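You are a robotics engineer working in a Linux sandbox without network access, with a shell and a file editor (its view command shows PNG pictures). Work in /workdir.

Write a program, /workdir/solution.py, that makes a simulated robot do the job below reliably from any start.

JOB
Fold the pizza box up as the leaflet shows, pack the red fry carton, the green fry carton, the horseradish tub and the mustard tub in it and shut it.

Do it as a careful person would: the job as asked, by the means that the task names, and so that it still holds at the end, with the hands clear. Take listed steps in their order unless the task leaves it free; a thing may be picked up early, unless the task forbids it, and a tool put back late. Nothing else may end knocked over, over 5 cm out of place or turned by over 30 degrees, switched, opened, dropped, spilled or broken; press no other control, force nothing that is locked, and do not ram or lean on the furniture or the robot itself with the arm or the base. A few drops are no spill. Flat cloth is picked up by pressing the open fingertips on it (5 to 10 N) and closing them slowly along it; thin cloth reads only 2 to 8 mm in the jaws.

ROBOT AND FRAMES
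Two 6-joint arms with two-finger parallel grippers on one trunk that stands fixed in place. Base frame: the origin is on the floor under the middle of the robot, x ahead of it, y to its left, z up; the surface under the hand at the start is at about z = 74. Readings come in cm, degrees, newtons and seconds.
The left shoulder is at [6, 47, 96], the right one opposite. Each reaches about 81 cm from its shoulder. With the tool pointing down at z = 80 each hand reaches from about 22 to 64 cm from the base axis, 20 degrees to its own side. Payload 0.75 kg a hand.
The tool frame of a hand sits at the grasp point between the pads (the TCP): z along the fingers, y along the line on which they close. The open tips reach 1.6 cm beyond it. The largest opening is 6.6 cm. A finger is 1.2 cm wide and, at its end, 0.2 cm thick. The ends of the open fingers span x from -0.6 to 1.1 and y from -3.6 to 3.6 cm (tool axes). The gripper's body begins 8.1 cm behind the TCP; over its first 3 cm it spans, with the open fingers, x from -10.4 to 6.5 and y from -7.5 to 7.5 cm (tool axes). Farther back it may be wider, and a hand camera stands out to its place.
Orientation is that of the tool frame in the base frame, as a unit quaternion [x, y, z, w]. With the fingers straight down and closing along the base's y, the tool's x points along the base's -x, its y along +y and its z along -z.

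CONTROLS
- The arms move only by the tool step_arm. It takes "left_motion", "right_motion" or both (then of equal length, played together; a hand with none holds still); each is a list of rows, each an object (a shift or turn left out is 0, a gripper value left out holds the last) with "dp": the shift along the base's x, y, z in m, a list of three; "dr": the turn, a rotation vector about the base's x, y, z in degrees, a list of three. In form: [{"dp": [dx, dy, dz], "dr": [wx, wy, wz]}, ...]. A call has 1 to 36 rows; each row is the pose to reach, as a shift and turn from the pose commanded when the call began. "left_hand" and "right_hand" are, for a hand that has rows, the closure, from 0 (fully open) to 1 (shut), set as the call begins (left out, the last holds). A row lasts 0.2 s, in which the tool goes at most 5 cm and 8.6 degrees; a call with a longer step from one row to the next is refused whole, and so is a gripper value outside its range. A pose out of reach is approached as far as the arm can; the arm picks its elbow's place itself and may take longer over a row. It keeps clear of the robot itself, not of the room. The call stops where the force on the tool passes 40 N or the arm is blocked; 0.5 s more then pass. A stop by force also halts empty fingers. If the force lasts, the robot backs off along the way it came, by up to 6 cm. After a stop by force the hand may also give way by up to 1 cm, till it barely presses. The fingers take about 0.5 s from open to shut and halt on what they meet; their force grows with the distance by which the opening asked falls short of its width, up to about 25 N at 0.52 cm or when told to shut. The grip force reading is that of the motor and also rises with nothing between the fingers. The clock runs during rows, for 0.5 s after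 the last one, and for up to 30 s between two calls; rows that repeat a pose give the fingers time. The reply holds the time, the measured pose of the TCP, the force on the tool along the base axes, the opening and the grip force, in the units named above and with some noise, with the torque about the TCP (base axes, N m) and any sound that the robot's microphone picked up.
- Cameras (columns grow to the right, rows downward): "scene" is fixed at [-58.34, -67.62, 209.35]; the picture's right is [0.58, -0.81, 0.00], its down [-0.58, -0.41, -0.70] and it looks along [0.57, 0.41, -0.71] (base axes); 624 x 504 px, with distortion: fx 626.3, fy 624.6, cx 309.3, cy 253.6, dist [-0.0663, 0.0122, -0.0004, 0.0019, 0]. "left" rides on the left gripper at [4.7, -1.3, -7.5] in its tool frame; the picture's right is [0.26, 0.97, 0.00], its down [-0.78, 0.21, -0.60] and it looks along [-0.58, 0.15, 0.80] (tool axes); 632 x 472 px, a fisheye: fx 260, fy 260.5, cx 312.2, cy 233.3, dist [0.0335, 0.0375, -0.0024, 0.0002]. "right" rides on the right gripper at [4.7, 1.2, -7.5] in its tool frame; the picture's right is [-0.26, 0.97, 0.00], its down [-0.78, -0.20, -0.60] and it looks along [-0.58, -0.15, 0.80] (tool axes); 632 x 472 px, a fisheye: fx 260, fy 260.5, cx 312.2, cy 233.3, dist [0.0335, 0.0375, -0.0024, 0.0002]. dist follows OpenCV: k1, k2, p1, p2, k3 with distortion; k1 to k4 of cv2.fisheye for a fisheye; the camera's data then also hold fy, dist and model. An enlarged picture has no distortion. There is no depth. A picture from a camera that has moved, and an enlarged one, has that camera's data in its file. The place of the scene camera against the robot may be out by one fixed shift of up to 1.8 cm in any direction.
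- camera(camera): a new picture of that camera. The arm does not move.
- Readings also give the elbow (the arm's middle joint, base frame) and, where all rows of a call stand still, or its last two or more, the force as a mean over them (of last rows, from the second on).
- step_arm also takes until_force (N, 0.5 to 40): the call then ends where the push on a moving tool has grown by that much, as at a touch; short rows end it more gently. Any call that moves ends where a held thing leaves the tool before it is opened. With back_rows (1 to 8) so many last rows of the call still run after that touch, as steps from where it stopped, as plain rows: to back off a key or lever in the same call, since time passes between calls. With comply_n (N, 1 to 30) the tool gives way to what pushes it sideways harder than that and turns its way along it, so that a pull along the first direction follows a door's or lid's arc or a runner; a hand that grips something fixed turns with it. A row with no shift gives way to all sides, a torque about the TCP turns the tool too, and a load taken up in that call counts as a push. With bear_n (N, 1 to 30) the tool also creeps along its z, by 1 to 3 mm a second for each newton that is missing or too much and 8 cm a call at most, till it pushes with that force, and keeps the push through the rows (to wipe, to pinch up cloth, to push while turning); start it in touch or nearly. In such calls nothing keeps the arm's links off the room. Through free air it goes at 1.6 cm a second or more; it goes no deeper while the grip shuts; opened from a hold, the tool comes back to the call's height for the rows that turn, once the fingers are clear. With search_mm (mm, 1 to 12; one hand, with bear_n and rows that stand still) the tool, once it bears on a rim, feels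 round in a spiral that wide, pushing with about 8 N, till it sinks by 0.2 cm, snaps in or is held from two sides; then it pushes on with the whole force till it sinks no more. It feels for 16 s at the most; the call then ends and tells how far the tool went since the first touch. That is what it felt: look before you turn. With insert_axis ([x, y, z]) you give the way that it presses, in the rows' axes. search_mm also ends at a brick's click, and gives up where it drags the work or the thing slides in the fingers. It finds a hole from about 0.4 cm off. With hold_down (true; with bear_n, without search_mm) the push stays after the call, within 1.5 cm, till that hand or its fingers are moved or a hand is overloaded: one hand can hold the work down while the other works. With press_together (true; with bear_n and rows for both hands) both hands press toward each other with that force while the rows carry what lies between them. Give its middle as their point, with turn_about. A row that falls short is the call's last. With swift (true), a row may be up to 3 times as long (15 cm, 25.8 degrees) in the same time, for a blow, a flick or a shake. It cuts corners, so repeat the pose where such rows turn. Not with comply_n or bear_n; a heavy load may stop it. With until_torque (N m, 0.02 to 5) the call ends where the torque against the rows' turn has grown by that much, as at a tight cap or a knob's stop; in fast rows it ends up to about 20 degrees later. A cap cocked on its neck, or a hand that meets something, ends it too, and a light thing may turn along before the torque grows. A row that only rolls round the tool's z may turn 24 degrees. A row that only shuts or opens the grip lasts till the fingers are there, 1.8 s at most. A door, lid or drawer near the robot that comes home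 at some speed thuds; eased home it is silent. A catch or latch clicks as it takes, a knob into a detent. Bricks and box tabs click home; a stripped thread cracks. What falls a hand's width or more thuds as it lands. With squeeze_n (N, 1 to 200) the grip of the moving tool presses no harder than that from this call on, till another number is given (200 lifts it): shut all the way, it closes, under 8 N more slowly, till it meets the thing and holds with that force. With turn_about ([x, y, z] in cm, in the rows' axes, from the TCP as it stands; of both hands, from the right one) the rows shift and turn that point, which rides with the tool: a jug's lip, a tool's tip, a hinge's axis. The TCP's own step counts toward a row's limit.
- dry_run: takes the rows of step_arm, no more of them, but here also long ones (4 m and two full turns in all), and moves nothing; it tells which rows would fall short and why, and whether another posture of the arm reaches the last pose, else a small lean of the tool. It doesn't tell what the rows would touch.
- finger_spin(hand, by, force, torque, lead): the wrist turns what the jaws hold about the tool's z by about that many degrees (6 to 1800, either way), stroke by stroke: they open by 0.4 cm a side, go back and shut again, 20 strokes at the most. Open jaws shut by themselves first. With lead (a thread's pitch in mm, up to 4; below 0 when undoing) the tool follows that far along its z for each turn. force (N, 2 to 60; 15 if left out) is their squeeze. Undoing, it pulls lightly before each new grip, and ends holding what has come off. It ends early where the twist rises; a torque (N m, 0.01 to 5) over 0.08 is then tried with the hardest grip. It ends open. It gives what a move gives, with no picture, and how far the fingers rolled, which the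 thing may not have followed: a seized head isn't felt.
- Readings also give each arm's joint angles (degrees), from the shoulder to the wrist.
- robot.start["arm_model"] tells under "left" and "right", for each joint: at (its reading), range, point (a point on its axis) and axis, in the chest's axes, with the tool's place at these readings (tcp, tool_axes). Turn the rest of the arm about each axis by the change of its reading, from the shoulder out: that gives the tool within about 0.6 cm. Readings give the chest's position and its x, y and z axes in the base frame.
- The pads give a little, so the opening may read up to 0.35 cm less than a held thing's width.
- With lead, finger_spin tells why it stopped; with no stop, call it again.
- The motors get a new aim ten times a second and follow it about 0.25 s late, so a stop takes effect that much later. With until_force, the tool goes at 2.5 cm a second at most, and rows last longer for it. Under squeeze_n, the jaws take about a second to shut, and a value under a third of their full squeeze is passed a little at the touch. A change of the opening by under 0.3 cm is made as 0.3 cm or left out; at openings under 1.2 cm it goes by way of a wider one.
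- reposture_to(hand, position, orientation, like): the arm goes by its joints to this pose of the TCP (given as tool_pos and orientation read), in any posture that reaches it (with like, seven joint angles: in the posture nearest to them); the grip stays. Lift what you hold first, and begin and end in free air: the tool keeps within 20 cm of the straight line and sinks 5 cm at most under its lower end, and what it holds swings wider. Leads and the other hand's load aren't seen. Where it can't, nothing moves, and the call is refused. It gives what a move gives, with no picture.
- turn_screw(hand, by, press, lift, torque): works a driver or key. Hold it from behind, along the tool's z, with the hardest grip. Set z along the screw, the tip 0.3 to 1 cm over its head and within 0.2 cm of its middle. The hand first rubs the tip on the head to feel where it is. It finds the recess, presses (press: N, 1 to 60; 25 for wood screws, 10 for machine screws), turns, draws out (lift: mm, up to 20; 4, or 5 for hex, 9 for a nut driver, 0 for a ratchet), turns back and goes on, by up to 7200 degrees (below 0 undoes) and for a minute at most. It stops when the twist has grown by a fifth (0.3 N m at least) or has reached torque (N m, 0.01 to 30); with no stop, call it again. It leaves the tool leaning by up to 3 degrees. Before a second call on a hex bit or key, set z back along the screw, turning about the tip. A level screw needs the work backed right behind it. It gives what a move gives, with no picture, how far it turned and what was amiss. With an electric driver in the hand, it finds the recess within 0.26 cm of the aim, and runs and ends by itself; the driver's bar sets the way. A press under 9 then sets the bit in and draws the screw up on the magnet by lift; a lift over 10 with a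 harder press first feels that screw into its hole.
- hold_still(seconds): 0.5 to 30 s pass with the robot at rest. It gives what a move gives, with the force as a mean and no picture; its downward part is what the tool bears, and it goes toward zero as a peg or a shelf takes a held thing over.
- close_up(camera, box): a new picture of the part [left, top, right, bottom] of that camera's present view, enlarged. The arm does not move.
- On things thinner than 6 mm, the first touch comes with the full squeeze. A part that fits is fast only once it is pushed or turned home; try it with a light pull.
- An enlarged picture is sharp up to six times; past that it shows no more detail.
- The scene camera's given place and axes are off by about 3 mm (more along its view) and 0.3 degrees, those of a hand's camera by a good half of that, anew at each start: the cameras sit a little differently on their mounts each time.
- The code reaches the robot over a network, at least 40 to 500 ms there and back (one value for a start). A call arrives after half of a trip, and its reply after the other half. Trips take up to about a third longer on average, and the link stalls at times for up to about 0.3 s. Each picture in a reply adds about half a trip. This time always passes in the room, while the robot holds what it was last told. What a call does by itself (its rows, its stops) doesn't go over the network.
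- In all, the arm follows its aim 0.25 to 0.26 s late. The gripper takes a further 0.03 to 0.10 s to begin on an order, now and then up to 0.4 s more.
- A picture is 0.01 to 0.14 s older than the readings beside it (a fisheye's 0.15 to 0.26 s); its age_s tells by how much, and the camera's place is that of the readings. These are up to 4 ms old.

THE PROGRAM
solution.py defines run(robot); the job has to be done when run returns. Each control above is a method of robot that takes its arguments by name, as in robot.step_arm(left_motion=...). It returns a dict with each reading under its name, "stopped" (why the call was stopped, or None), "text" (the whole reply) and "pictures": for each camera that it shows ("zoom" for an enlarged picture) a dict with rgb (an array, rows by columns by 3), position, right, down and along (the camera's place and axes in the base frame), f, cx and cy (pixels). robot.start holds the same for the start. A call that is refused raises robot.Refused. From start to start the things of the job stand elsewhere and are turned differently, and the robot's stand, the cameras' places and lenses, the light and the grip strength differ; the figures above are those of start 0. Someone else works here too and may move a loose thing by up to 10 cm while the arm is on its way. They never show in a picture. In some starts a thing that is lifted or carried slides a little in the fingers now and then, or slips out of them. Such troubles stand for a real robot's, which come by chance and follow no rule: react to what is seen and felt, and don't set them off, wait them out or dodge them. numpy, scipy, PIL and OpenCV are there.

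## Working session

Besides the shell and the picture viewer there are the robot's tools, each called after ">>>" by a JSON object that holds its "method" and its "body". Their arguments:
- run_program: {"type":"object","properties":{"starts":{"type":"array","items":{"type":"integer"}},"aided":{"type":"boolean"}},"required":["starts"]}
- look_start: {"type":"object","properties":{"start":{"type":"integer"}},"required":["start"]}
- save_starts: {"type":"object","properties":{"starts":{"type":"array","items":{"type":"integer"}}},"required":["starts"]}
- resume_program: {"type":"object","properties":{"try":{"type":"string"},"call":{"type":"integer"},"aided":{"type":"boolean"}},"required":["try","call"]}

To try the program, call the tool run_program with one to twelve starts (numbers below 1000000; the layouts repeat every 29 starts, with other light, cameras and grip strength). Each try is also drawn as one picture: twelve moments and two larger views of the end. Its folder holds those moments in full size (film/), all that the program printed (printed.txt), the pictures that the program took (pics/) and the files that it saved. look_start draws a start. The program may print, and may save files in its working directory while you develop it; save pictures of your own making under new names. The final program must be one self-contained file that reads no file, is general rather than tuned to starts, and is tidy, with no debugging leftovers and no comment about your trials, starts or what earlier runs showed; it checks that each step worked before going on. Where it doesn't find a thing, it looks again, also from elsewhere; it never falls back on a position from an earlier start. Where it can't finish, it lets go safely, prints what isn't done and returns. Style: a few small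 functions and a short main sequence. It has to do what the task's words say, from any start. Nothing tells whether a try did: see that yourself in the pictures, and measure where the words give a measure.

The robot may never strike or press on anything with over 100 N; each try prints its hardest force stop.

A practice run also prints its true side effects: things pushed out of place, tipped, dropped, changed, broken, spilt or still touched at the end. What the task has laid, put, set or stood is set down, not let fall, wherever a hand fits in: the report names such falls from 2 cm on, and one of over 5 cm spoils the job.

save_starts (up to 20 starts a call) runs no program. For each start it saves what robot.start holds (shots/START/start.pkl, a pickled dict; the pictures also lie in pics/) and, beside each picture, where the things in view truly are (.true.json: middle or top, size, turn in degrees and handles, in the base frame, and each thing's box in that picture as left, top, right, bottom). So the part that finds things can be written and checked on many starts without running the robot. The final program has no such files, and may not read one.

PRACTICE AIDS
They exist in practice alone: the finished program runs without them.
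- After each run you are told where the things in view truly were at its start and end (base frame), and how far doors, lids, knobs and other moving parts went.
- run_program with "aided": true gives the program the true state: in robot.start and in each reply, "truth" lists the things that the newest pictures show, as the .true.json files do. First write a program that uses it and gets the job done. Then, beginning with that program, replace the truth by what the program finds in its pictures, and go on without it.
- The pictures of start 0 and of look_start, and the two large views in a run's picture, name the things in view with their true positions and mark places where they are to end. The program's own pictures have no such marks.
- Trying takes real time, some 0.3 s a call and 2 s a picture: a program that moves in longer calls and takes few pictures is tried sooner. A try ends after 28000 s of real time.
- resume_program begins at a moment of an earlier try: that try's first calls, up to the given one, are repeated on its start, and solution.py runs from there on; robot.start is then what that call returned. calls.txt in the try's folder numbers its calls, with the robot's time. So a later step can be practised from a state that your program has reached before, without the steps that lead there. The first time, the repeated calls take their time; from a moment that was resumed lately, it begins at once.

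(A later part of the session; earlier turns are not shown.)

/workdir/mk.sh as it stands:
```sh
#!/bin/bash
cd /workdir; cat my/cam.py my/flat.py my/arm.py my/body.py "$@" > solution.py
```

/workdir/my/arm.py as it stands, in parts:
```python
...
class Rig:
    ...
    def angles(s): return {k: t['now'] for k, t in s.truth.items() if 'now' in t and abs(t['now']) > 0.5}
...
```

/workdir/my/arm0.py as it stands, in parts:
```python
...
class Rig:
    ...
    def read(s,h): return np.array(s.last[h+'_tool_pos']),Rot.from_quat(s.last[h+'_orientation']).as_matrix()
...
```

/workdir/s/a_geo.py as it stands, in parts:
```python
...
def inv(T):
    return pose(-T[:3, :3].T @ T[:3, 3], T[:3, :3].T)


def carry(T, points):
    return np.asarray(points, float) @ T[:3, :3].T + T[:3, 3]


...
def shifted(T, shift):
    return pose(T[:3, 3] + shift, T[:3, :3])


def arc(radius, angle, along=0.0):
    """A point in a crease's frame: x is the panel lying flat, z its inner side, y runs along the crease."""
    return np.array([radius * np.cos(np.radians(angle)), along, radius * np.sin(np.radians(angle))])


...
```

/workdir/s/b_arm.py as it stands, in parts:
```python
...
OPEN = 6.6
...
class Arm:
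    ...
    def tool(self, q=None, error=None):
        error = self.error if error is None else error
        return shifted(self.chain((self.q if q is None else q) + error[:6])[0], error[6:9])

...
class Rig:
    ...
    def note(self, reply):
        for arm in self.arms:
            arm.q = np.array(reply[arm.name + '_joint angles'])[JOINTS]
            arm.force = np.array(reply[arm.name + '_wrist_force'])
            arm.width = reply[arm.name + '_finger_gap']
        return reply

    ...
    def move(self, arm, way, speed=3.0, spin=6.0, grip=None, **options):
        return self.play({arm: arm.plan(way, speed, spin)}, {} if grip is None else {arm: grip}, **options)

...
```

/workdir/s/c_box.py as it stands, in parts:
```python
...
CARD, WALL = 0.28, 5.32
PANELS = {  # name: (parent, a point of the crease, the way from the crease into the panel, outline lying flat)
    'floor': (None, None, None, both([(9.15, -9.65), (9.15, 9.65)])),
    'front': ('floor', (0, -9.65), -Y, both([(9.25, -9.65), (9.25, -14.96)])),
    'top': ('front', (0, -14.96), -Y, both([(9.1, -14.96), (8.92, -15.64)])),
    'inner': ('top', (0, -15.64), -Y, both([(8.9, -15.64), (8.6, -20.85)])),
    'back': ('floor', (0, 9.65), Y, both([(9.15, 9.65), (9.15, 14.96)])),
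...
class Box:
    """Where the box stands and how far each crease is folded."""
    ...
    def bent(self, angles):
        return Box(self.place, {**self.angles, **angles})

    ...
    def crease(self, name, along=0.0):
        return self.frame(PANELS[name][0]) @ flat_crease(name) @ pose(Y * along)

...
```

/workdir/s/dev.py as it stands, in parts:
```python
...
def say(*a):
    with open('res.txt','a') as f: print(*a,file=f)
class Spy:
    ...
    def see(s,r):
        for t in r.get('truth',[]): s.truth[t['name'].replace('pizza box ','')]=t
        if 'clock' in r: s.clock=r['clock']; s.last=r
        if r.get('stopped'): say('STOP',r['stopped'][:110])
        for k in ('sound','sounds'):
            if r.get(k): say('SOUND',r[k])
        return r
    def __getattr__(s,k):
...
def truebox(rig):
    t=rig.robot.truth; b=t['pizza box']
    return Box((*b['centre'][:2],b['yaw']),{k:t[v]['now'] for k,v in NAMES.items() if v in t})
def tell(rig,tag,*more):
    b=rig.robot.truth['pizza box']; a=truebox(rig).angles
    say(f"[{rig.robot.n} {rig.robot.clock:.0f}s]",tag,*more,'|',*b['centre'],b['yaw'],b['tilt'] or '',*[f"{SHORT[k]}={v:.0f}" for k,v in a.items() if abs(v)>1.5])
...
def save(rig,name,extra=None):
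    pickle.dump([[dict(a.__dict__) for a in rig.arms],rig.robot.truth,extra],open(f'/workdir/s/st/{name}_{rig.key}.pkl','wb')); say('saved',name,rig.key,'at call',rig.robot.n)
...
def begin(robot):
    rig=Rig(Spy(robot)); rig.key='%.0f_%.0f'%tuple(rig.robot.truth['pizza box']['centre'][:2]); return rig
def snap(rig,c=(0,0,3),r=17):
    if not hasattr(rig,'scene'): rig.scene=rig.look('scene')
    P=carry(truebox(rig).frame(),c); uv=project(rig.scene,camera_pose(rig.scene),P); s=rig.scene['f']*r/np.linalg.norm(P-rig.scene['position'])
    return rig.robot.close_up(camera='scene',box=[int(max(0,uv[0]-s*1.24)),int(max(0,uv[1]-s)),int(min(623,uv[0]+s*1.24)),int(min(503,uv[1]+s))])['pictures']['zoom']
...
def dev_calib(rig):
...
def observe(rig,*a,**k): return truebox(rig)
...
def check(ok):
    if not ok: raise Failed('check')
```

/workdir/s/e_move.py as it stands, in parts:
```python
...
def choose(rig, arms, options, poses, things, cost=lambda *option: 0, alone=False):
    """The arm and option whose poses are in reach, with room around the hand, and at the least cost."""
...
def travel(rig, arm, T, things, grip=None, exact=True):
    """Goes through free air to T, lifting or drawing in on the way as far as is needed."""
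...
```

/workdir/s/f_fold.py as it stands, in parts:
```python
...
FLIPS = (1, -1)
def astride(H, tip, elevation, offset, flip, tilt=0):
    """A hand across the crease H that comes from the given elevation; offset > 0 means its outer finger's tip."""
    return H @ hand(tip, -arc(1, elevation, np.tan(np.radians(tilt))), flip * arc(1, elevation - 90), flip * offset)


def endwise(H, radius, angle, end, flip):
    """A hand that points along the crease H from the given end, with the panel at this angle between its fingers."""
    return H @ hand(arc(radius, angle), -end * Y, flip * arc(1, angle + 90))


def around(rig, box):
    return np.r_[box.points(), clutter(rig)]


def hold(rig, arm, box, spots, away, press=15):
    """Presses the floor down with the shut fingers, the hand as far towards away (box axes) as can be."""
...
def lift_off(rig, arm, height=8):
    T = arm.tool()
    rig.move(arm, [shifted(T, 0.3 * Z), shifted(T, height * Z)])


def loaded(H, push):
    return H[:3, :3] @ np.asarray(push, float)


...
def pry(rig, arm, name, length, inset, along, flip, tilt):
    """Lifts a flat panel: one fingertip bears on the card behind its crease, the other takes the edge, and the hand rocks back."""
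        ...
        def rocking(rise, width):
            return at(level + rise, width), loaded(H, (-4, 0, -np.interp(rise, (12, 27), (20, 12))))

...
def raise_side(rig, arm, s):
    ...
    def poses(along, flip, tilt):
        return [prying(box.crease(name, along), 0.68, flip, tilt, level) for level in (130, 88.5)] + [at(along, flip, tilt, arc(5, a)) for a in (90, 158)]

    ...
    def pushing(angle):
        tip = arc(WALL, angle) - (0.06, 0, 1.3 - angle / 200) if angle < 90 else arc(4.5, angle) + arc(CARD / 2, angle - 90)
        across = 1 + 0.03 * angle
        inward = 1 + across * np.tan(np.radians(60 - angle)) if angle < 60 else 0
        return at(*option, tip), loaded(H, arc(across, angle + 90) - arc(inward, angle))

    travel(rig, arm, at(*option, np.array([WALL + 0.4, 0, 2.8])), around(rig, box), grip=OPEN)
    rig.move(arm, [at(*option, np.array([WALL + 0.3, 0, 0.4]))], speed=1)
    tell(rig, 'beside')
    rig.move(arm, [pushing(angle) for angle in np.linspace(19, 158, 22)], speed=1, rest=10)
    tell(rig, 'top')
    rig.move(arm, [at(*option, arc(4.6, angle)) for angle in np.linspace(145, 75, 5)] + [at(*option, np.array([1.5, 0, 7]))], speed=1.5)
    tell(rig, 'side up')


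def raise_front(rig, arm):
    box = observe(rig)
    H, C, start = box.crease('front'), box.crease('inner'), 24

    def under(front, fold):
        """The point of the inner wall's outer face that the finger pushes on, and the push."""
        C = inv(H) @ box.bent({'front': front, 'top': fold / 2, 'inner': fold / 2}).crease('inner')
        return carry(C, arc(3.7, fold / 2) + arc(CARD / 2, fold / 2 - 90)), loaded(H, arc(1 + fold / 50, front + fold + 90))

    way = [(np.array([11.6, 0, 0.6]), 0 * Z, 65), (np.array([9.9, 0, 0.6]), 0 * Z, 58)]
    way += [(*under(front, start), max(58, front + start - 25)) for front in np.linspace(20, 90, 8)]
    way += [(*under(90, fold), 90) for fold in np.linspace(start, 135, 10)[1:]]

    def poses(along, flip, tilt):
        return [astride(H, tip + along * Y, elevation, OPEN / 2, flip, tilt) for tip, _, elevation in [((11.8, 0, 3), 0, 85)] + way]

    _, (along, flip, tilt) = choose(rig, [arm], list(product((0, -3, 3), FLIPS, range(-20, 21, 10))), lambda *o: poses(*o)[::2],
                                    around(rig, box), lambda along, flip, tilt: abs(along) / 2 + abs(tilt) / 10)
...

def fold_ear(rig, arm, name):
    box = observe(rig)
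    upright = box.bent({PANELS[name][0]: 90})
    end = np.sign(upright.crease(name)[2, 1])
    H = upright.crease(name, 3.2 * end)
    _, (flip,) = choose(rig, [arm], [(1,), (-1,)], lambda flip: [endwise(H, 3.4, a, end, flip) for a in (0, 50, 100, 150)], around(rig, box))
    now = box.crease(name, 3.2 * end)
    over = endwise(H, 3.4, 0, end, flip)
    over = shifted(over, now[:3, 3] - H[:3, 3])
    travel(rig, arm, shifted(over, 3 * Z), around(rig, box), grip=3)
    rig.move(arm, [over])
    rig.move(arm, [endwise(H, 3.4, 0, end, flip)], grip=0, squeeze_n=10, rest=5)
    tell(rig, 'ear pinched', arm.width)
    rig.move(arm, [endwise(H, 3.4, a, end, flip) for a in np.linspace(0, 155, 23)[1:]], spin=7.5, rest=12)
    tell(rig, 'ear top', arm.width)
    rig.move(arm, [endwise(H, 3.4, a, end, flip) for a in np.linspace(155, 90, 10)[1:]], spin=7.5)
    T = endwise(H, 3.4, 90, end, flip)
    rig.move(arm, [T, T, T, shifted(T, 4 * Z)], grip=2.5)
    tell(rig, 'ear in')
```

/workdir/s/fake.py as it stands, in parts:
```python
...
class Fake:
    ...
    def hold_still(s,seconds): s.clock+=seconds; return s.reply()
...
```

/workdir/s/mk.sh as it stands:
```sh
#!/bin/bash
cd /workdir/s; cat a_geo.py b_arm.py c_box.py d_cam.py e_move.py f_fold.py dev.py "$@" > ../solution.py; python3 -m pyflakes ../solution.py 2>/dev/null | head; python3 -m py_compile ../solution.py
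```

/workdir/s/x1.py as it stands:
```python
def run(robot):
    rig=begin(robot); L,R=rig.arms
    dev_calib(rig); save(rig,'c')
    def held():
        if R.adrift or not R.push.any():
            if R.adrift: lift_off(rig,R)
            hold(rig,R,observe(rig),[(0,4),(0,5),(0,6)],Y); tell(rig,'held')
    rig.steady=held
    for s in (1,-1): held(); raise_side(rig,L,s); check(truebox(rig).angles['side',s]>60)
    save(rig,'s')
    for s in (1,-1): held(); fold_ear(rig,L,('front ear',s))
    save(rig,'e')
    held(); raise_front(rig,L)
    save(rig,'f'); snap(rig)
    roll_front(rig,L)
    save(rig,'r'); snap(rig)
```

View /workdir/my/a.png

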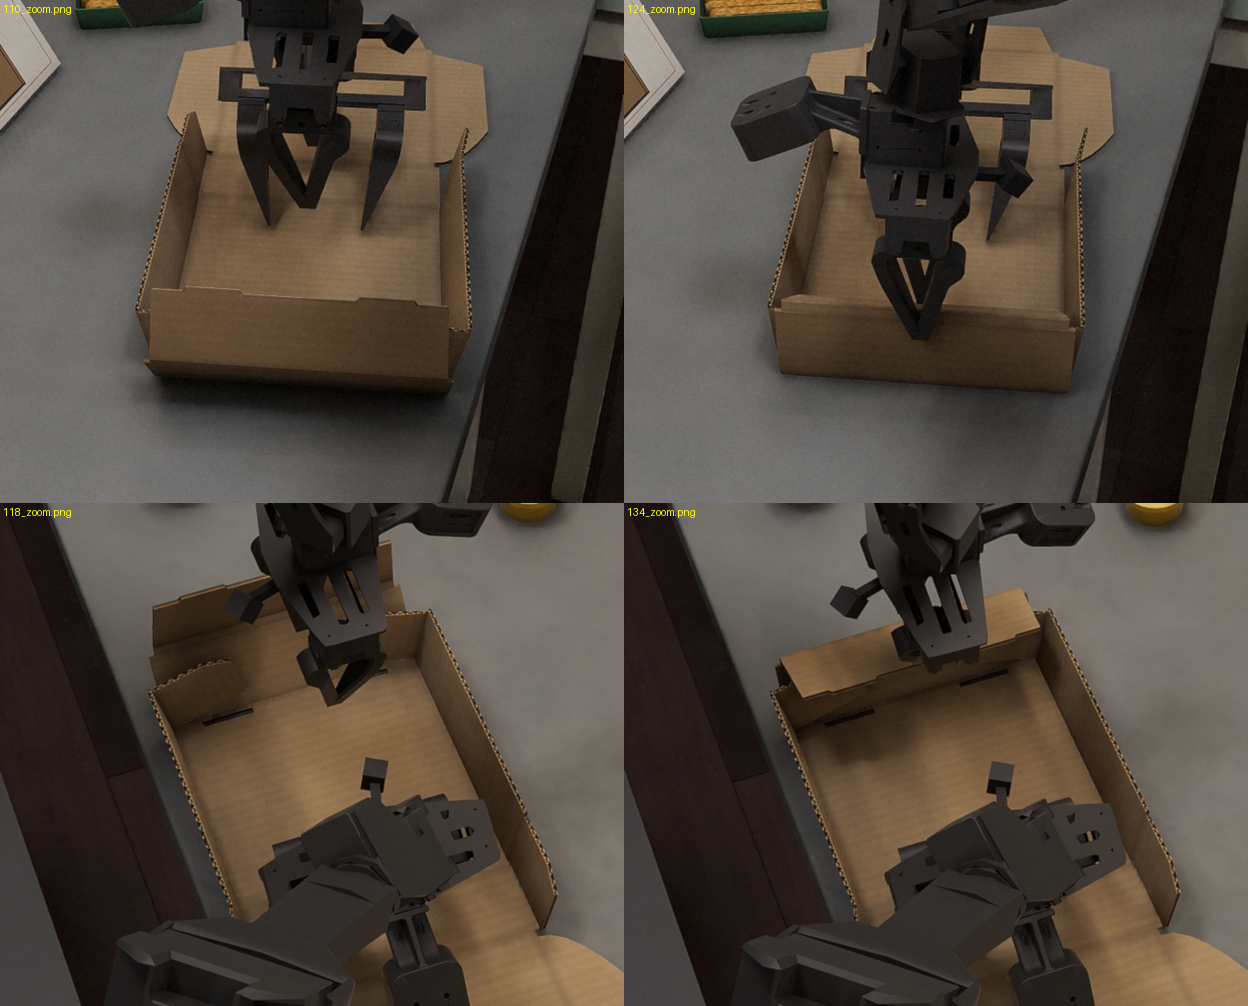

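```bash
cd /workdir/s && python3 - <<'E'
s=open('f_fold.py').read()
s=s.replace('''        T = arm.tool()
        rig.move(arm, [T, T, shifted(T, 1.5 * Z)], grip=OPEN, squeeze_n=200)
        tell(rig, 'let go')
''','''        T = arm.tool()
        rig.move(arm, [shifted(T, 0.2 * Z)])
        rig.move(arm, [shifted(T, 0.8 * Z), shifted(T, 1.5 * Z)], grip=OPEN, squeeze_n=200)
        tell(rig, 'let go')
''').replace("loaded(H, (-4, 0, -np.interp(rise, (12, 27), (20, 12))))","loaded(H, (-3, 0, -np.interp(rise, (12, 27), (19, 11))))")
s=s.replace("np.linspace(19, 158, 22)","np.linspace(19, 163, 23)").replace("for a in (90, 158)]","for a in (90, 163)]")
a=s.index('def raise_front('); b=s.index('def fold_ear(')
new='''def rolled(front, fold):
    """A point on the inner wall's outer face and the way to push it, in the front crease's frame, for a fold of up to 180 over the wall's top."""
    box = Box((0, 0, 0), {'front': front, 'top': min(fold, 90), 'inner': max(0, fold - 90)})
    return carry(inv(box.crease('front')) @ box.crease('inner'), arc(3.5, box.angles['inner']) + arc(CARD / 2, box.angles['inner'] - 90)), \\
        arc(1, front + fold + 90)


def raise_front(rig, arm):
    box = observe(rig)
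    way = [(np.array([11.9, 0, 3]), 0 * Z, 85), (np.array([11.6, 0, 0.6]), 0 * Z, 65), (np.array([9.6, 0, 0.6]), 0 * Z, 58)]
    way += [(*rolled(front, 28), max(58, front + 3)) for front in np.linspace(20, 90, 8)]
    way += [(*rolled(90, fold), 90) for fold in np.linspace(28, 85, 6)[1:]]

    def poses(along, flip, tilt):
        return [astride(box.crease('front', along), tip, elevation, OPEN / 2, flip, tilt) for tip, _, elevation in way]

    _, option = choose(rig, [arm], list(product((0,), FLIPS, range(-20, 21, 10))), lambda *o: poses(*o)[::2],
                       around(rig, box), lambda along, flip, tilt: abs(along) / 2 + abs(tilt) / 10)
    say('sweep', option)
    pry(rig, arm, 'top', 5.89, 0.2, *option)
    rig.steady()
    box = observe(rig)
    first, *path = poses(*option)
    travel(rig, arm, first, around(rig, box), grip=OPEN)
    tell(rig, 'loose')
    steps = [(T, loaded(box.crease('front'), 2 * push)) for T, (_, push, _) in zip(path, way[1:])]
    for part in (steps[:2], steps[2:6], steps[6:10], steps[10:13], steps[13:]):
        rig.move(arm, part, speed=1.2, rest=2)
        tell(rig, 'sweep', arm.force.round())
    rig.move(arm, path[:9:-1] + [shifted(path[10], 3 * Z)], speed=1.5)
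    tell(rig, 'front up')


def roll_front(rig, arm):
    box = observe(rig)
    H = box.crease('front')

    def at(flip, front, fold, width, back=0.0):
        tip, push = rolled(front, fold)
        return astride(H, tip + back * X, 90, -width / 2, flip), loaded(H, push * (0 if back else 3))

    _, (flip,) = choose(rig, [arm], [(1,), (-1,)], lambda flip: [at(flip, 50, 50, OPEN, 3)[0], at(flip, 90, 90, OPEN)[0], at(flip, 90, 180, 1)[0]], around(rig, box))
    travel(rig, arm, at(flip, 50, 50, OPEN, 3)[0], around(rig, box), grip=OPEN)
    rig.move(arm, [at(flip, *angles, OPEN) for angles in np.linspace((50, 50), (90, 90), 6)], speed=1.5)
    tell(rig, 'over', arm.force.round())
    for fold, width in ((105, 5.4), (120, 4.5), (135, 3.6), (150, 2.75), (165, 1.85), (178, 1.0)):
        rig.move(arm, [at(flip, 90, fold, width)], speed=0.8, grip=width, squeeze_n=200)
        tell(rig, 'fold', fold, arm.width, arm.force.round())
    T = at(flip, 90, 178, 1)[0]
    rig.move(arm, [T], grip=0, rest=2)
    tell(rig, 'squeezed', arm.width, rig.robot.last['text'][:20], [k for k in rig.robot.last if 'oun' in k or 'hear' in k])
    rig.move(arm, [T, T, T, shifted(T, 6 * Z)], grip=4)
    tell(rig, 'rolled')


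'''
s=s[:a]+new+s[b:]
open('f_fold.py','w').write(s)
open('x1.py','w').write('''def run(robot):
    rig=begin(robot); L,R=rig.arms
    dev_calib(rig); save(rig,'c')
    def held(x=None):
        if x is not None: rig.spot=x
        if x is not None or R.adrift or not R.push.any():
            if R.adrift or R.push.any(): lift_off(rig,R,2)
            hold(rig,R,observe(rig),[(rig.spot,5),(rig.spot,6)],Y); tell(rig,'held')
    rig.steady=held
    for s in (1,-1): held(-2.2*s); raise_side(rig,L,s); check(truebox(rig).angles['side',s]>60)
    save(rig,'s')
    for s in (1,-1): held(); fold_ear(rig,L,('front ear',s))
    held(0); save(rig,'e')
    raise_front(rig,L)
    save(rig,'f'); snap(rig)
    held(); roll_front(rig,L)
    save(rig,'r'); snap(rig)
''')
s=open('dev.py').read()
s=s.replace("""        for k in ('sound','sounds'):
            if r.get(k): say('SOUND',r[k])
""","""        for l in r.get('text','').split('\\n'):
            if any(w in l for w in ('sound','click','thud','heard','short','crack')): say('TEXT',l[:200])
""")
open('dev.py','w').write(s)
E
./mk.sh x1.py && python3 fake.py 5 9 10; rm -f res.txt
```

```text
hold ((-2.2, 6), 75, 35, 1)
side (-3, 1, 0)
hold ((2.2, 6), 105, 35, 1)
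side (7, 1, 5)
hold ((0, 6), 90, 35, 1)
sweep (0, 1, 0)
5 ok 170 cpu 3.1
hold ((-2.2, 6), 75, 35, 1)
side (-3, 1, 0)
hold ((2.2, 6), 105, 35, 1)
side (7, 1, 5)
hold ((0, 6), 90, 35, 1)
sweep (0, 1, 0)
9 ok 170 cpu 3.0
hold ((-2.2, 6), 120, 15, 1)
side (-7, 1, 0)
hold ((2.2, 6), 105, 35, 1)
side (7, 1, 5)
hold ((0, 6), 90, 35, 1)
sweep (0, 1, 0)
10 ok 169 cpu 3.0
```

>>> {"method": "run_program", "body": {"starts": [5,10], "aided": true}}

```text
start 5: the program ran to its end; ended at 232 s after 121 calls; force stops 0; side effects: fry box is still touched; fry box inner is still touched; picture: runs/046_start5/film.png
truly, at the start (base frame, cm): pizza box middle [41.1, 10.1, 74.1], turned -168.0 degrees; red fry carton middle [51.9, -34.3, 75.2], turned -29.0 degrees; pizza box inside top [41.2, 9.9, 74.3], turned -168.0 degrees; green fry carton middle [68.0, -22.2, 75.2], turned 116.0 degrees; horseradish tub middle [34.0, 35.9, 75.3], turned -116.0 degrees; mustard tub middle [47.6, 41.4, 75.3], turned 103.0 degrees; pizza box front wall middle [38.6, 22.1, 74.1], turned to -0.0 degrees (shut 90.0, open 0.0); pizza box wall top middle [38.0, 25.1, 74.1], turned to -0.0 degrees (shut 90.0, open 0.0); pizza box inner wall middle [37.4, 27.9, 74.1], turned to -0.0 degrees (shut 90.0, open 0.0); pizza box left front ear middle [50.2, 24.5, 74.1], turned to -0.0 degrees (shut 90.0, open 0.0); pizza box right front ear middle [27.1, 19.6, 74.1], turned to -0.0 degrees (shut 90.0, open 0.0); pizza box right back ear middle [32.1, -4.3, 74.1], turned to 0.0 degrees (shut 90.0, open 0.0); pizza box left side middle [52.7, 12.5, 74.1], turned to 0.0 degrees (shut 90.0, open 0.0); pizza box right lid wing middle [35.6, -16.1, 74.1], turned to 0.0 degrees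 (shut 90.0, open 0.0); pizza box right side middle [29.6, 7.6, 74.1], turned to 0.0 degrees (shut 90.0, open 0.0); pizza box back wall middle [43.7, -2.0, 74.1], turned to -0.0 degrees (shut 90.0, open 0.0)
truly, at the end (base frame, cm): pizza box middle [40.8, 10.3, 74.1], turned -164.0 degrees; red fry carton middle [51.9, -34.3, 75.2], turned -29.0 degrees; pizza box inside top [40.8, 10.1, 74.3], turned -164.0 degrees; green fry carton middle [68.0, -22.2, 75.2], turned 116.0 degrees; horseradish tub middle [34.0, 35.9, 75.3], turned -116.0 degrees; mustard tub middle [47.6, 41.4, 75.3], turned 103.0 degrees; pizza box inner wall middle [38.2, 19.3, 80.7], turned to 79.4 degrees (shut 90.0, open 0.0); pizza box wall top middle [37.6, 21.6, 79.4], turned to 11.9 degrees (shut 90.0, open 0.0); pizza box back wall middle [44.1, -1.6, 74.1], turned to 0.1 degrees (shut 90.0, open 0.0); pizza box front wall middle [37.9, 20.6, 76.6], turned to 67.3 degrees (shut 90.0, open 0.0); pizza box left front ear middle [44.7, 21.4, 77.3], turned to 83.8 degrees (shut 90.0, open 0.0); pizza box left back ear middle [53.6, 1.2, 76.7], turned to -4.8 degrees (shut 90.0, open 0.0); pizza box left side middle [50.1, 12.9, 76.8], turned to 79.1 degrees (shut 90.0, open 0.0); pizza box right side middle [31.6, 7.7, 76.8], turned to 82.2 degrees (shut 90.0, open 0.0); pizza box right back ear middle [33.2, -4.0, 76.5], turned to -36.0 degrees (shut 90.0, open 0.0); pizza box right front ear middle [26.8, 18.5, 76.5], turned to -36.5 degrees (shut 90.0, open 0.0)
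truly, parts that move: pizza box front wall turns from 90 (shut) to 0 (open) degrees: -0 at the start, -0.2 to 91.8 on the way, 67.3 at the end; pizza box wall top turns from 90 (shut) to 0 (open) degrees: -0 at the start, -0 to 22.7 on the way, 11.9 at the end; pizza box inner wall turns from 90 (shut) to 0 (open) degrees: -0 at the start, -0 to 119.3 on the way, 79.4 at the end; pizza box left front ear turns from 90 (shut) to 0 (open) degrees: -0 at the start, -18.4 to 149.9 on the way, 83.8 at the end; pizza box right front ear turns from 90 (shut) to 0 (open) degrees: -0 at the start, -73.8 to -0 on the way, -36.5 at the end; pizza box right back ear turns from 90 (shut) to 0 (open) degrees: 0 at the start, -73.7 to 0.1 on the way, -36 at the end; pizza box left side turns from 90 (shut) to 0 (open) degrees: 0 at the start, 0 to 143.1 on the way, 79.1 at the end; pizza box right lid wing turns from 90 (shut) to 0 (open) degrees: 0 at the start, 0 to 0 on the way, 0 at the end

start 10: the program ran to its end; ended at 240 s after 119 calls; force stops 0; side effects: fry box is still touched; fry box inner is still touched; picture: runs/046_start10/film.png
truly, at the start (base frame, cm): pizza box middle [39.8, 7.1, 74.1], turned 174.0 degrees; red fry carton middle [46.9, -33.6, 75.2], turned -67.0 degrees; pizza box inside top [39.8, 7.0, 74.3], turned 174.0 degrees; green fry carton middle [64.3, -25.5, 75.2], turned -145.0 degrees; horseradish tub middle [37.9, 39.4, 75.3], turned 161.0 degrees; mustard tub middle [61.9, 28.0, 75.3], turned 138.0 degrees; pizza box lid middle [37.2, -16.9, 74.1], turned to 0.0 degrees (shut 90.0, open 0.0); pizza box right lid wing middle [26.4, -16.0, 74.1], turned to 0.0 degrees (shut 90.0, open 0.0); pizza box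 back wall middle [38.4, -5.1, 74.1], turned to -0.0 degrees (shut 90.0, open 0.0); pizza box right back ear middle [26.7, -3.8, 74.1], turned to 0.0 degrees (shut 90.0, open 0.0); pizza box right front ear middle [29.4, 20.6, 74.1], turned to -0.0 degrees (shut 90.0, open 0.0); pizza box lid flap middle [35.9, -28.1, 74.1], turned to 0.0 degrees (shut 90.0, open 0.0); pizza box right side middle [28.0, 8.4, 74.1], turned to -0.0 degrees (shut 90.0, open 0.0); pizza box left lid wing middle [47.8, -18.4, 74.1], turned to 0.0 degrees (shut 90.0, open 0.0); pizza box front wall middle [41.1, 19.4, 74.1], turned to -0.0 degrees (shut 90.0, open 0.0); pizza box wall top middle [41.5, 22.3, 74.1], turned to -0.0 degrees (shut 90.0, open 0.0)
truly, at the end (base frame, cm): pizza box middle [38.9, 7.8, 74.1], turned -180.0 degrees; red fry carton middle [46.9, -33.6, 75.2], turned -67.0 degrees; pizza box inside top [38.9, 7.6, 74.3], turned -180.0 degrees; green fry carton middle [64.3, -25.5, 75.2], turned -145.0 degrees; horseradish tub middle [37.9, 39.4, 75.3], turned 161.0 degrees; mustard tub middle [61.9, 28.0, 75.3], turned 138.0 degrees; pizza box inner wall middle [38.9, 19.3, 82.3], turned to 16.3 degrees (shut 90.0, open 0.0); pizza box wall top middle [38.9, 19.5, 79.4], turned to 11.4 degrees (shut 90.0, open 0.0); pizza box back wall middle [39.0, -4.6, 74.2], turned to 0.3 degrees (shut 90.0, open 0.0); pizza box front wall middle [38.9, 18.4, 76.6], turned to 68.0 degrees (shut 90.0, open 0.0); pizza box left front ear middle [45.9, 17.3, 77.5], turned to 85.3 degrees (shut 90.0, open 0.0); pizza box left back ear middle [48.8, -4.5, 76.7], turned to -1.0 degrees (shut 90.0, open 0.0); pizza box left side middle [48.7, 7.8, 76.7], turned to 75.3 degrees (shut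 90.0, open 0.0); pizza box right side middle [29.0, 7.7, 76.7], turned to 74.3 degrees (shut 90.0, open 0.0); pizza box right back ear middle [27.3, -3.9, 76.2], turned to -37.9 degrees (shut 90.0, open 0.0); pizza box right front ear middle [27.3, 19.4, 76.2], turned to -38.5 degrees (shut 90.0, open 0.0)
truly, parts that move: pizza box lid turns from 90 (shut) to 0 (open) degrees: 0 at the start, -0.2 to 0 on the way, -0.1 at the end; pizza box right lid wing turns from 90 (shut) to 0 (open) degrees: 0 at the start, 0 to 0 on the way, 0 at the end; pizza box back wall turns from 90 (shut) to 0 (open) degrees: -0 at the start, -0 to 0.3 on the way, 0.3 at the end; pizza box right back ear turns from 90 (shut) to 0 (open) degrees: 0 at the start, -76.5 to 0.1 on the way, -37.9 at the end; pizza box right front ear turns from 90 (shut) to 0 (open) degrees: -0 at the start, -76.5 to -0 on the way, -38.5 at the end; pizza box lid flap turns from 90 (shut) to 0 (open) degrees: 0 at the start, 0 to 0 on the way, 0 at the end; pizza box right side turns from 90 (shut) to 0 (open) degrees: -0 at the start, -0 to 160.6 on the way, 74.3 at the end; pizza box left lid wing turns from 90 (shut) to 0 (open) degrees: 0 at the start, 0 to 0 on the way, 0 at the end
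```

```bash
cd /workdir/runs; for r in 046*; do echo $r; tail -n +4 $r/res.txt; done
```

```text
046_start10
hold ((-2.2, 6), 120, 15, 1)
[13 26s] held | 39.8 7.1 74.1 174.0 
side (-7, 1, 0)
[18 40s] taken 5.77 | 39.8 7.1 74.1 174.0 
[19 43s] rocked 5.68 [-15.  11.  27.] | 39.8 7.1 74.1 174.0  S+=23
[20 46s] rocked 5.46 [-16.  11.  26.] | 39.9 7.1 74.1 174.0  S+=45
STOP stopped in row 4 (left hand): the held thing left the tool; the commanded pose is now the measured one
[22 49s] let go | 40.0 7.0 74.1 173.0  S+=19
hold ((-2.2, 6), 120, 15, 1)
[27 55s] held | 40.0 7.0 74.1 173.0  S+=19
[32 61s] beside | 40.0 7.0 74.1 173.0  S+=19
[33 69s] top | 40.1 7.0 74.1 173.0  S+=161 FE+=-76 BE+=-76
[34 71s] side up | 40.1 7.0 74.1 173.0  S+=87 FE+=-38 BE+=-38
hold ((2.2, 6), 105, 35, 1)
[39 79s] held | 40.0 6.9 74.1 173.0  S+=87 FE+=-38 BE+=-38
side (7, 1, 5)
[44 92s] taken 5.77 | 40.0 6.9 74.1 173.0  S+=87 FE+=-38 BE+=-38
[45 95s] rocked 5.52 [12. -4.  7.] | 39.8 7.0 74.1 174.0  S+=87 FE+=-38 BE+=-38 S-=22
[46 97s] rocked 4.2 [4. 1. 7.] | 39.7 7.1 74.1 175.0  S+=87 FE+=-38 BE+=-38 S-=10
[48 100s] let go | 39.7 7.1 74.1 175.0  S+=87 FE+=-38 BE+=-38 S-=10
[52 109s] taken 5.68 | 39.7 7.2 74.1 175.0  S+=87 FE+=-38 BE+=-38 S-=10
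[53 112s] rocked 5.49 [13. -6. 11.] | 39.6 7.2 74.1 176.0  S+=87 FE+=-38 BE+=-38 S-=32
[54 114s] rocked 4.84 [10. -3.  7.] | 39.5 7.3 74.1 176.0  S+=86 FE+=-38 BE+=-38 S-=52
[56 117s] let go | 39.5 7.3 74.1 176.0  S+=86 FE+=-38 BE+=-38 S-=24
[58 121s] beside | 39.5 7.3 74.1 176.0  S+=86 FE+=-38 BE+=-38 S-=24
[59 128s] top | 38.9 7.8 74.1 180.0  S+=86 FE+=-38 BE+=-38 S-=141 FE-=-13 BE-=-13
[60 131s] side up | 38.9 7.8 74.1 180.0  S+=86 FE+=-38 BE+=-38 S-=78
saved s 40_7 at call 60
[65 142s] ear pinched 0.11 | 38.9 7.8 74.1 180.0  S+=83 FE+=-38 BE+=-38 S-=78
[66 150s] ear top 0.0 | 38.9 7.8 74.1 180.0  S+=83 FE+=-38 BE+=-38 S-=78
[68 154s] ear in | 38.9 7.8 74.1 180.0  S+=83 FE+=-38 BE+=-38 S-=78
[73 162s] ear pinched 0.28 | 38.9 7.8 74.1 180.0  S+=83 FE+=-38 BE+=-38 S-=89
[74 170s] ear top 0.28 | 38.8 7.9 74.1 -179.0  S+=83 FE+=-38 BE+=-38 S-=85 FE-=154
[76 174s] ear in | 38.8 7.8 74.1 -180.0  S+=83 FE+=-38 BE+=-38 S-=78 FE-=85
hold ((0, 6), 90, 35, 1)
[80 181s] held | 38.8 7.8 74.1 -180.0  S+=83 FE+=-38 BE+=-38 S-=78 FE-=85
saved e 40_7 at call 80
sweep (0, 1, 0)
[85 190s] taken 5.85 | 38.8 7.8 74.1 -180.0  S+=83 FE+=-38 BE+=-38 S-=78 FE-=85
[86 193s] rocked 5.77 [-10.  18.  28.] | 38.8 7.8 74.1 -180.0  top=12 inner=12 S+=83 FE+=-38 BE+=-38 S-=78 FE-=85
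[87 195s] rocked 5.54 [-9. 17. 26.] | 38.8 7.8 74.1 -180.0  top=11 inner=36 S+=83 FE+=-38 BE+=-38 S-=78 FE-=85
STOP stopped in row 4 (left hand): the held thing left the tool; the commanded pose is now the measured one
[89 198s] let go | 38.9 7.7 74.1 -180.0  inner=14 S+=83 FE+=-38 BE+=-38 S-=78 FE-=85
hold ((0, 6), 90, 35, 1)
[94 204s] held | 38.9 7.7 74.1 -180.0  inner=14 S+=83 FE+=-38 BE+=-38 S-=78 FE-=85
[98 210s] loose | 38.9 7.8 74.1 -180.0  inner=14 S+=83 FE+=-38 BE+=-38 S-=78 FE-=85
[99 212s] sweep [-1.  1.  3.] | 38.9 7.8 74.1 -180.0  inner=16 S+=83 FE+=-38 BE+=-38 S-=78 FE-=85
[100 215s] sweep [ 1.  3. -6.] | 38.9 7.8 74.1 -180.0  front=50 top=8 inner=25 S+=83 FE+=-38 BE+=-38 S-=78 FE-=85
[101 218s] sweep [-6.  8.  2.] | 38.9 7.8 74.1 -180.0  front=90 top=8 inner=26 S+=78 FE+=-48 BE+=-38 S-=77 FE-=91
[102 220s] sweep [-5.  8.  6.] | 38.9 7.8 74.1 -180.0  front=96 top=23 inner=38 S+=74 FE+=-46 BE+=-38 S-=76 FE-=118
[103 221s] sweep [-7.  9. 15.] | 38.9 7.8 74.1 -180.0  front=97 top=33 inner=43 S+=74 FE+=-45 BE+=-38 S-=76 FE-=120
[104 223s] front up | 38.9 7.8 74.1 -180.0  front=52 top=14 inner=20 S+=74 FE+=-45 BE+=-38 S-=76 FE-=86
saved f 40_7 at call 104
[110 230s] over [-4.  8.  6.] | 38.9 7.8 74.1 -180.0  front=60 top=15 inner=20 S+=74 FE+=-38 BE+=-38 S-=76 FE-=85
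[111 232s] fold 105 5.4 [-5.  8.  3.] | 38.9 7.8 74.1 -180.0  front=70 top=14 inner=20 S+=74 FE+=-38 BE+=-38 S-=76 FE-=85
[112 232s] fold 120 4.54 [-6.  8.  2.] | 38.9 7.8 74.1 -180.0  front=72 top=14 inner=20 S+=74 FE+=-38 BE+=-38 S-=76 FE-=85
[113 234s] fold 135 3.64 [-2.  4.  2.] | 38.9 7.8 74.1 -180.0  front=74 top=14 inner=20 S+=74 FE+=-38 BE+=-38 S-=76 FE-=85
[114 235s] fold 150 2.77 [ 1. -1.  3.] | 38.9 7.8 74.1 -180.0  front=73 top=14 inner=20 S+=74 FE+=-38 BE+=-38 S-=75 FE-=85
[115 236s] fold 165 1.96 [ 0. -1.  9.] | 38.9 7.8 74.1 -180.0  front=73 top=15 inner=24 S+=74 FE+=-38 BE+=-38 S-=75 FE-=85
[116 237s] fold 178 1.15 [-1. -1.  5.] | 38.9 7.8 74.1 -180.0  front=75 top=11 inner=20 S+=74 FE+=-38 BE+=-38 S-=75 FE-=85
[117 238s] squeezed 0.25 clock: 238.5
left_to [] | 38.9 7.8 74.1 -180.0  front=85 top=2 inner=13 S+=74 FE+=-38 BE+=-38 S-=75 FE-=88
[118 240s] rolled | 38.9 7.8 74.1 -180.0  front=68 top=11 inner=16 S+=74 FE+=-38 BE+=-38 S-=75 FE-=85
saved r 40_7 at call 118
046_start5
hold ((-2.2, 6), 75, 35, 1)
[13 27s] held | 41.1 10.1 74.1 -168.0 
side (-7, -1, -5)
[17 35s] taken 5.95 | 41.2 10.1 74.1 -168.0 
[18 38s] rocked 5.84 [-16.   5.  23.] | 41.2 10.0 74.1 -168.0  S+=23
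[19 40s] rocked 5.59 [-16.   6.  24.] | 41.2 10.0 74.1 -168.0  S+=46
STOP stopped in row 4 (left hand): the held thing left the tool; the commanded pose is now the measured one
[21 43s] let go | 41.5 9.9 74.1 -169.0  S+=20
hold ((-2.2, 6), 75, 35, 1)
[27 51s] held | 41.5 9.9 74.1 -169.0  S+=20
[32 57s] beside | 41.5 9.9 74.1 -169.0  S+=20
[33 64s] top | 41.8 10.0 74.1 -170.0  S+=160 FE+=-74 BE+=-74
[34 67s] side up | 41.8 10.0 74.1 -170.0  S+=86 FE+=-36 BE+=-36
hold ((2.2, 6), 90, 35, 1)
[39 74s] held | 41.8 10.0 74.1 -170.0  S+=86 FE+=-36 BE+=-36
side (7, 1, 5)
[44 83s] taken 6.01 | 41.8 10.0 74.1 -170.0  S+=86 FE+=-36 BE+=-36
[45 86s] rocked 5.88 [14. -3. 11.] | 41.6 10.1 74.1 -169.0  S+=86 FE+=-36 BE+=-36 S-=23
[46 88s] rocked 4.12 [ 4.  2. 10.] | 41.5 10.1 74.1 -169.0  S+=86 FE+=-36 BE+=-36 S-=7
[48 90s] let go | 41.5 10.1 74.1 -169.0  S+=86 FE+=-36 BE+=-36 S-=7
[52 99s] taken 5.66 | 41.5 10.1 74.1 -169.0  S+=86 FE+=-36 BE+=-36 S-=8
[53 102s] rocked 5.05 [11. -1. 10.] | 41.3 10.3 74.1 -167.0  S+=86 FE+=-36 BE+=-36 S-=28
[54 104s] rocked 4.89 [ 5.  2. 18.] | 41.2 10.3 74.1 -167.0  S+=86 FE+=-36 BE+=-36 S-=49
[56 107s] let go | 41.2 10.3 74.1 -167.0  S+=86 FE+=-36 BE+=-36 S-=23
[59 113s] beside | 41.2 10.3 74.1 -167.0  S+=86 FE+=-36 BE+=-36 S-=23
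[60 120s] top | 40.6 10.6 74.1 -164.0  S+=86 FE+=-36 BE+=-36 S-=143 FE-=-18 BE-=-18
[61 122s] side up | 40.6 10.6 74.1 -164.0  S+=86 FE+=-36 BE+=-36 S-=79 FE-=-5 BE-=-5
saved s 41_10 at call 61
[66 133s] ear pinched 0.0 | 40.6 10.6 74.1 -164.0  S+=84 FE+=-36 BE+=-36 S-=79 FE-=-5 BE-=-5
[67 141s] ear top 0.0 | 40.6 10.6 74.1 -164.0  S+=84 FE+=-36 BE+=-36 S-=79 FE-=-5 BE-=-5
[69 145s] ear in | 40.6 10.6 74.1 -164.0  S+=84 FE+=-36 BE+=-36 S-=79 FE-=-5 BE-=-5
[74 154s] ear pinched 0.22 | 40.6 10.6 74.1 -164.0  S+=84 FE+=-36 BE+=-36 S-=90 BE-=-5
[75 161s] ear top 0.34 | 40.7 10.5 74.1 -164.0  S+=84 FE+=-36 BE+=-36 S-=85 FE-=150 BE-=-5
[77 165s] ear in | 40.7 10.6 74.1 -164.0  S+=84 FE+=-36 BE+=-36 S-=79 FE-=84 BE-=-5
hold ((0, 6), 90, 35, 1)
[82 172s] held | 40.6 10.5 74.1 -164.0  S+=84 FE+=-36 BE+=-36 S-=79 FE-=84 BE-=-5
saved e 41_10 at call 82
sweep (0, 1, 0)
[87 181s] taken 5.73 | 40.6 10.5 74.1 -164.0  S+=84 FE+=-36 BE+=-36 S-=79 FE-=81 BE-=-5
[88 184s] rocked 5.66 [-13.  16.  28.] | 40.6 10.5 74.1 -164.0  top=11 inner=12 S+=84 FE+=-36 BE+=-36 S-=79 FE-=81 BE-=-5
[89 186s] rocked 5.45 [-11.  17.  24.] | 40.6 10.4 74.1 -164.0  top=10 inner=37 S+=84 FE+=-36 BE+=-36 S-=79 FE-=81 BE-=-5
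STOP stopped in row 4 (left hand): the held thing left the tool; the commanded pose is now the measured one
[91 189s] let go | 40.7 10.4 74.1 -164.0  inner=14 S+=84 FE+=-36 BE+=-36 S-=79 FE-=81 BE-=-5
hold ((0, 6), 90, 35, 1)
[97 197s] held | 40.7 10.4 74.1 -164.0  inner=14 S+=84 FE+=-36 BE+=-36 S-=79 FE-=81 BE-=-5
[100 201s] loose | 40.7 10.4 74.1 -164.0  inner=14 S+=84 FE+=-36 BE+=-36 S-=79 FE-=81 BE-=-5
[101 203s] sweep [1. 2. 2.] | 40.7 10.3 74.1 -164.0  top=2 inner=18 S+=84 FE+=-36 BE+=-36 S-=79 FE-=81 BE-=-5
[102 206s] sweep [ 1.  3. -8.] | 40.7 10.3 74.1 -164.0  front=50 top=7 inner=25 S+=84 FE+=-36 BE+=-36 S-=79 FE-=81 BE-=-5
[103 209s] sweep [-8.  8.  2.] | 40.7 10.3 74.1 -164.0  front=88 top=10 inner=29 S+=82 FE+=-53 BE+=-36 S-=77 FE-=89 BE-=-5
[104 210s] sweep [-6.  7.  6.] | 40.7 10.3 74.1 -164.0  front=92 top=22 inner=43 S+=82 FE+=-60 BE+=-36 S-=77 FE-=97 BE-=-5
[105 212s] sweep [-8.  9. 10.] | 40.7 10.3 74.1 -164.0  front=91 top=14 inner=75 S+=82 FE+=-60 BE+=-36 S-=78 FE-=95 BE-=-5
[106 214s] front up | 40.7 10.3 74.1 -164.0  front=49 top=8 inner=37 S+=82 FE+=-60 BE+=-36 S-=78 FE-=84 BE-=-5
saved f 41_10 at call 106
[112 221s] over [-16.  16.  18.] | 40.7 10.3 74.1 -164.0  front=92 top=16 inner=76 S+=82 FE+=-60 BE+=-36 S-=78 FE-=95 BE-=-5
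[113 222s] fold 105 5.11 [-17.  17.  27.] | 40.8 10.3 74.1 -164.0  front=91 top=16 inner=82 S+=82 FE+=-60 BE+=-36 S-=79 FE-=94 BE-=-5
[114 223s] fold 120 4.41 [-10.   9.  21.] | 40.8 10.3 74.1 -164.0  front=91 top=12 inner=98 S+=82 FE+=-60 BE+=-36 S-=80 FE-=92 BE-=-5
[115 224s] fold 135 3.77 [-4.  1. 24.] | 40.8 10.3 74.1 -164.0  front=91 top=16 inner=101 S+=82 FE+=-61 BE+=-36 S-=81 FE-=91 BE-=-5
[116 225s] fold 150 3.51 [-4. -2. 29.] | 40.8 10.3 74.1 -164.0  front=91 top=16 inner=106 S+=82 FE+=-61 BE+=-36 S-=82 FE-=91 BE-=-5
[117 226s] fold 165 3.29 [-3. -3. 31.] | 40.8 10.3 74.1 -164.0  front=90 top=17 inner=110 S+=82 FE+=-60 BE+=-36 S-=83 FE-=90 BE-=-5
[118 226s] fold 178 3.04 [ 0. -7. 20.] | 40.8 10.3 74.1 -164.0  front=90 top=19 inner=113 S+=82 FE+=-60 BE+=-36 S-=83 FE-=90 BE-=-5
[119 228s] squeezed 2.31 clock: 228.5
left_to [] | 40.8 10.3 74.1 -164.0  front=90 top=23 inner=119 S+=82 FE+=-60 BE+=-36 S-=85 FE-=90 BE-=-5
[120 232s] rolled | 40.8 10.3 74.1 -164.0  front=68 top=12 inner=80 S+=82 FE+=-36 BE+=-36 S-=79 FE-=84 BE-=-5
saved r 41_10 at call 120
```

```bash
cd /workdir/runs; grep -E "^(33|60) " 046_start5/log.txt | cut -c1-200;grep -E "^(33|59) " 046_start10/log.txt | cut -c1-200
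cd /workdir/s && python3 - <<'E'
s=open('f_fold.py').read()
s=s.replace('''        rig.move(arm, [shifted(T, 0.2 * Z)])
        rig.move(arm, [shifted(T, 0.8 * Z), shifted(T, 1.5 * Z)], grip=OPEN, squeeze_n=200)
''','''        rig.move(arm, [shifted(T, 0.3 * Z), shifted(T, 1.5 * Z)], grip=min(OPEN, arm.width + 0.5), squeeze_n=200)
''').replace("(19, 11)","(19, 15)")
s=s.replace("across = 1 + 0.03 * angle","across = np.interp(angle, (20, 90, 130, 150), (2, 4, 6, 16))")
s=s.replace("speed=1, rest=10)\n    tell(rig, 'top')","speed=1, rest=5)\n    tell(rig, 'top', arm.force.round())\n    if s > 0:\n        rig.note(rig.robot.hold_still(seconds=20))\n        tell(rig, 'top', arm.force.round())")
a=s.index('def fold_ear(')
s=s[:a]+'''def fold_ear(rig, arm, name):
    box = observe(rig)
    upright, start = box.bent({PANELS[name][0]: 90}), box.angles[name]
    end = np.sign(upright.crease(name)[2, 1])
    H = upright.crease(name, 3.2 * end)
    _, (flip,) = choose(rig, [arm], [(1,), (-1,)], lambda flip: [endwise(H, 3.4, a, end, flip) for a in (start, 50, 100, 157)], around(rig, box))
    now = box.crease(name, 3.2 * end)
    over = shifted(endwise(H, 3.4, start, end, flip), carry(now, arc(3.4, start)) - carry(H, arc(3.4, start)))
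    travel(rig, arm, shifted(over, 3 * Z), around(rig, box), grip=3)
    rig.move(arm, [over])
    rig.move(arm, [endwise(H, 3.4, start, end, flip)], grip=0, squeeze_n=10, rest=5)
    tell(rig, 'ear pinched', arm.width)
    rig.move(arm, [endwise(H, 3.4, a, end, flip) for a in np.linspace(start, 157, 28)[1:]], spin=7.5, rest=6)
    tell(rig, 'ear top', arm.width)
    rig.move(arm, [endwise(H, 3.4, a, end, flip) for a in np.linspace(157, 90, 10)[1:]], spin=7.5)
    T = endwise(H, 3.4, 90, end, flip)
    rig.move(arm, [T, T, T, shifted(T, 4 * Z)], grip=2.5)
    tell(rig, 'ear in')
'''
s=s.replace("def rolled(front, fold):","def rolled(front, fold, radius=3.5):").replace("arc(3.5, box.angles['inner'])","arc(radius, box.angles['inner'])")
s=s.replace("(np.array([9.6, 0, 0.6]), 0 * Z, 58)]","(np.array([9.9, 0, 0.6]), 0 * Z, 58)]")
s=s.replace("way += [(*rolled(front, 28), max(58, front + 3)) for front in np.linspace(20, 90, 8)]","way += [(*rolled(front, 22, np.interp(front, (20, 70), (3.5, 2))), max(58, front)) for front in np.linspace(20, 90, 8)]")
s=s.replace("way += [(*rolled(90, fold), 90) for fold in np.linspace(28, 85, 6)[1:]]","way += [(*rolled(90, fold, 2), 90) for fold in np.linspace(22, 95, 6)[1:]]")
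s=s.replace("loaded(box.crease('front'), 2 * push)) for T, (_, push, _) in zip(path, way[1:])]","loaded(box.crease('front'), (2 if k < 10 else 8) * push)) for k, (T, (_, push, _)) in enumerate(zip(path, way[1:]))]")
open('f_fold.py','w').write(s)
E
./mk.sh x1.py && python3 fake.py 5 10 | tail -3; rm -f res.txt
```

```text
33 64.5 l [38.52 16.55 77.41] e[-0.1  0.2  0.2  0.4  0.1 -0.4] F[-10.   6.  14.] w6.59 | r [44.81  3.4  75.67] e[ 0.1  0.1  0.1 -0.7 -1.4  1.1] F[-2. -4. 20.] w6.59 | 
60 120.0 l [41.84 17.72 77.87] e[ 0.6  0.4  0.6 -0.2 -0.2  1.1] F[ 3.  2. 18.] w6.59 | r [40.66  2.45 75.68] e[-0.2 -0.1  0.1 -1.  -1.2  1.9] F[-3. -1. 18.] w6.59 | 
33 68.7 l [39.05 14.59 77.38] e[-0.2  0.2  0.1  0.6  0.4 -0.6] F[-11.   8.  17.] w6.61 | r [41.74 -0.11 75.87] e[ 0.  -0.3 -0.  -0.6 -0.4  0.2] F[-3. -4. 21.] w6.61 | 
59 128.5 l [42.17 14.1  78.03] e[ 0.6  0.1  0.8 -0.7 -0.8  0.4] F[ 4.  0. 14.] w6.61 | r [37.17  0.29 75.78] e[-0.1  0.2  0.2 -0.2 -1.   1.5] F[-2.  1. 18.] w6.61 | 
hold ((0, 6), 90, 35, 1)
sweep (0, 1, 0)
10 ok 189 cpu 3.2
```

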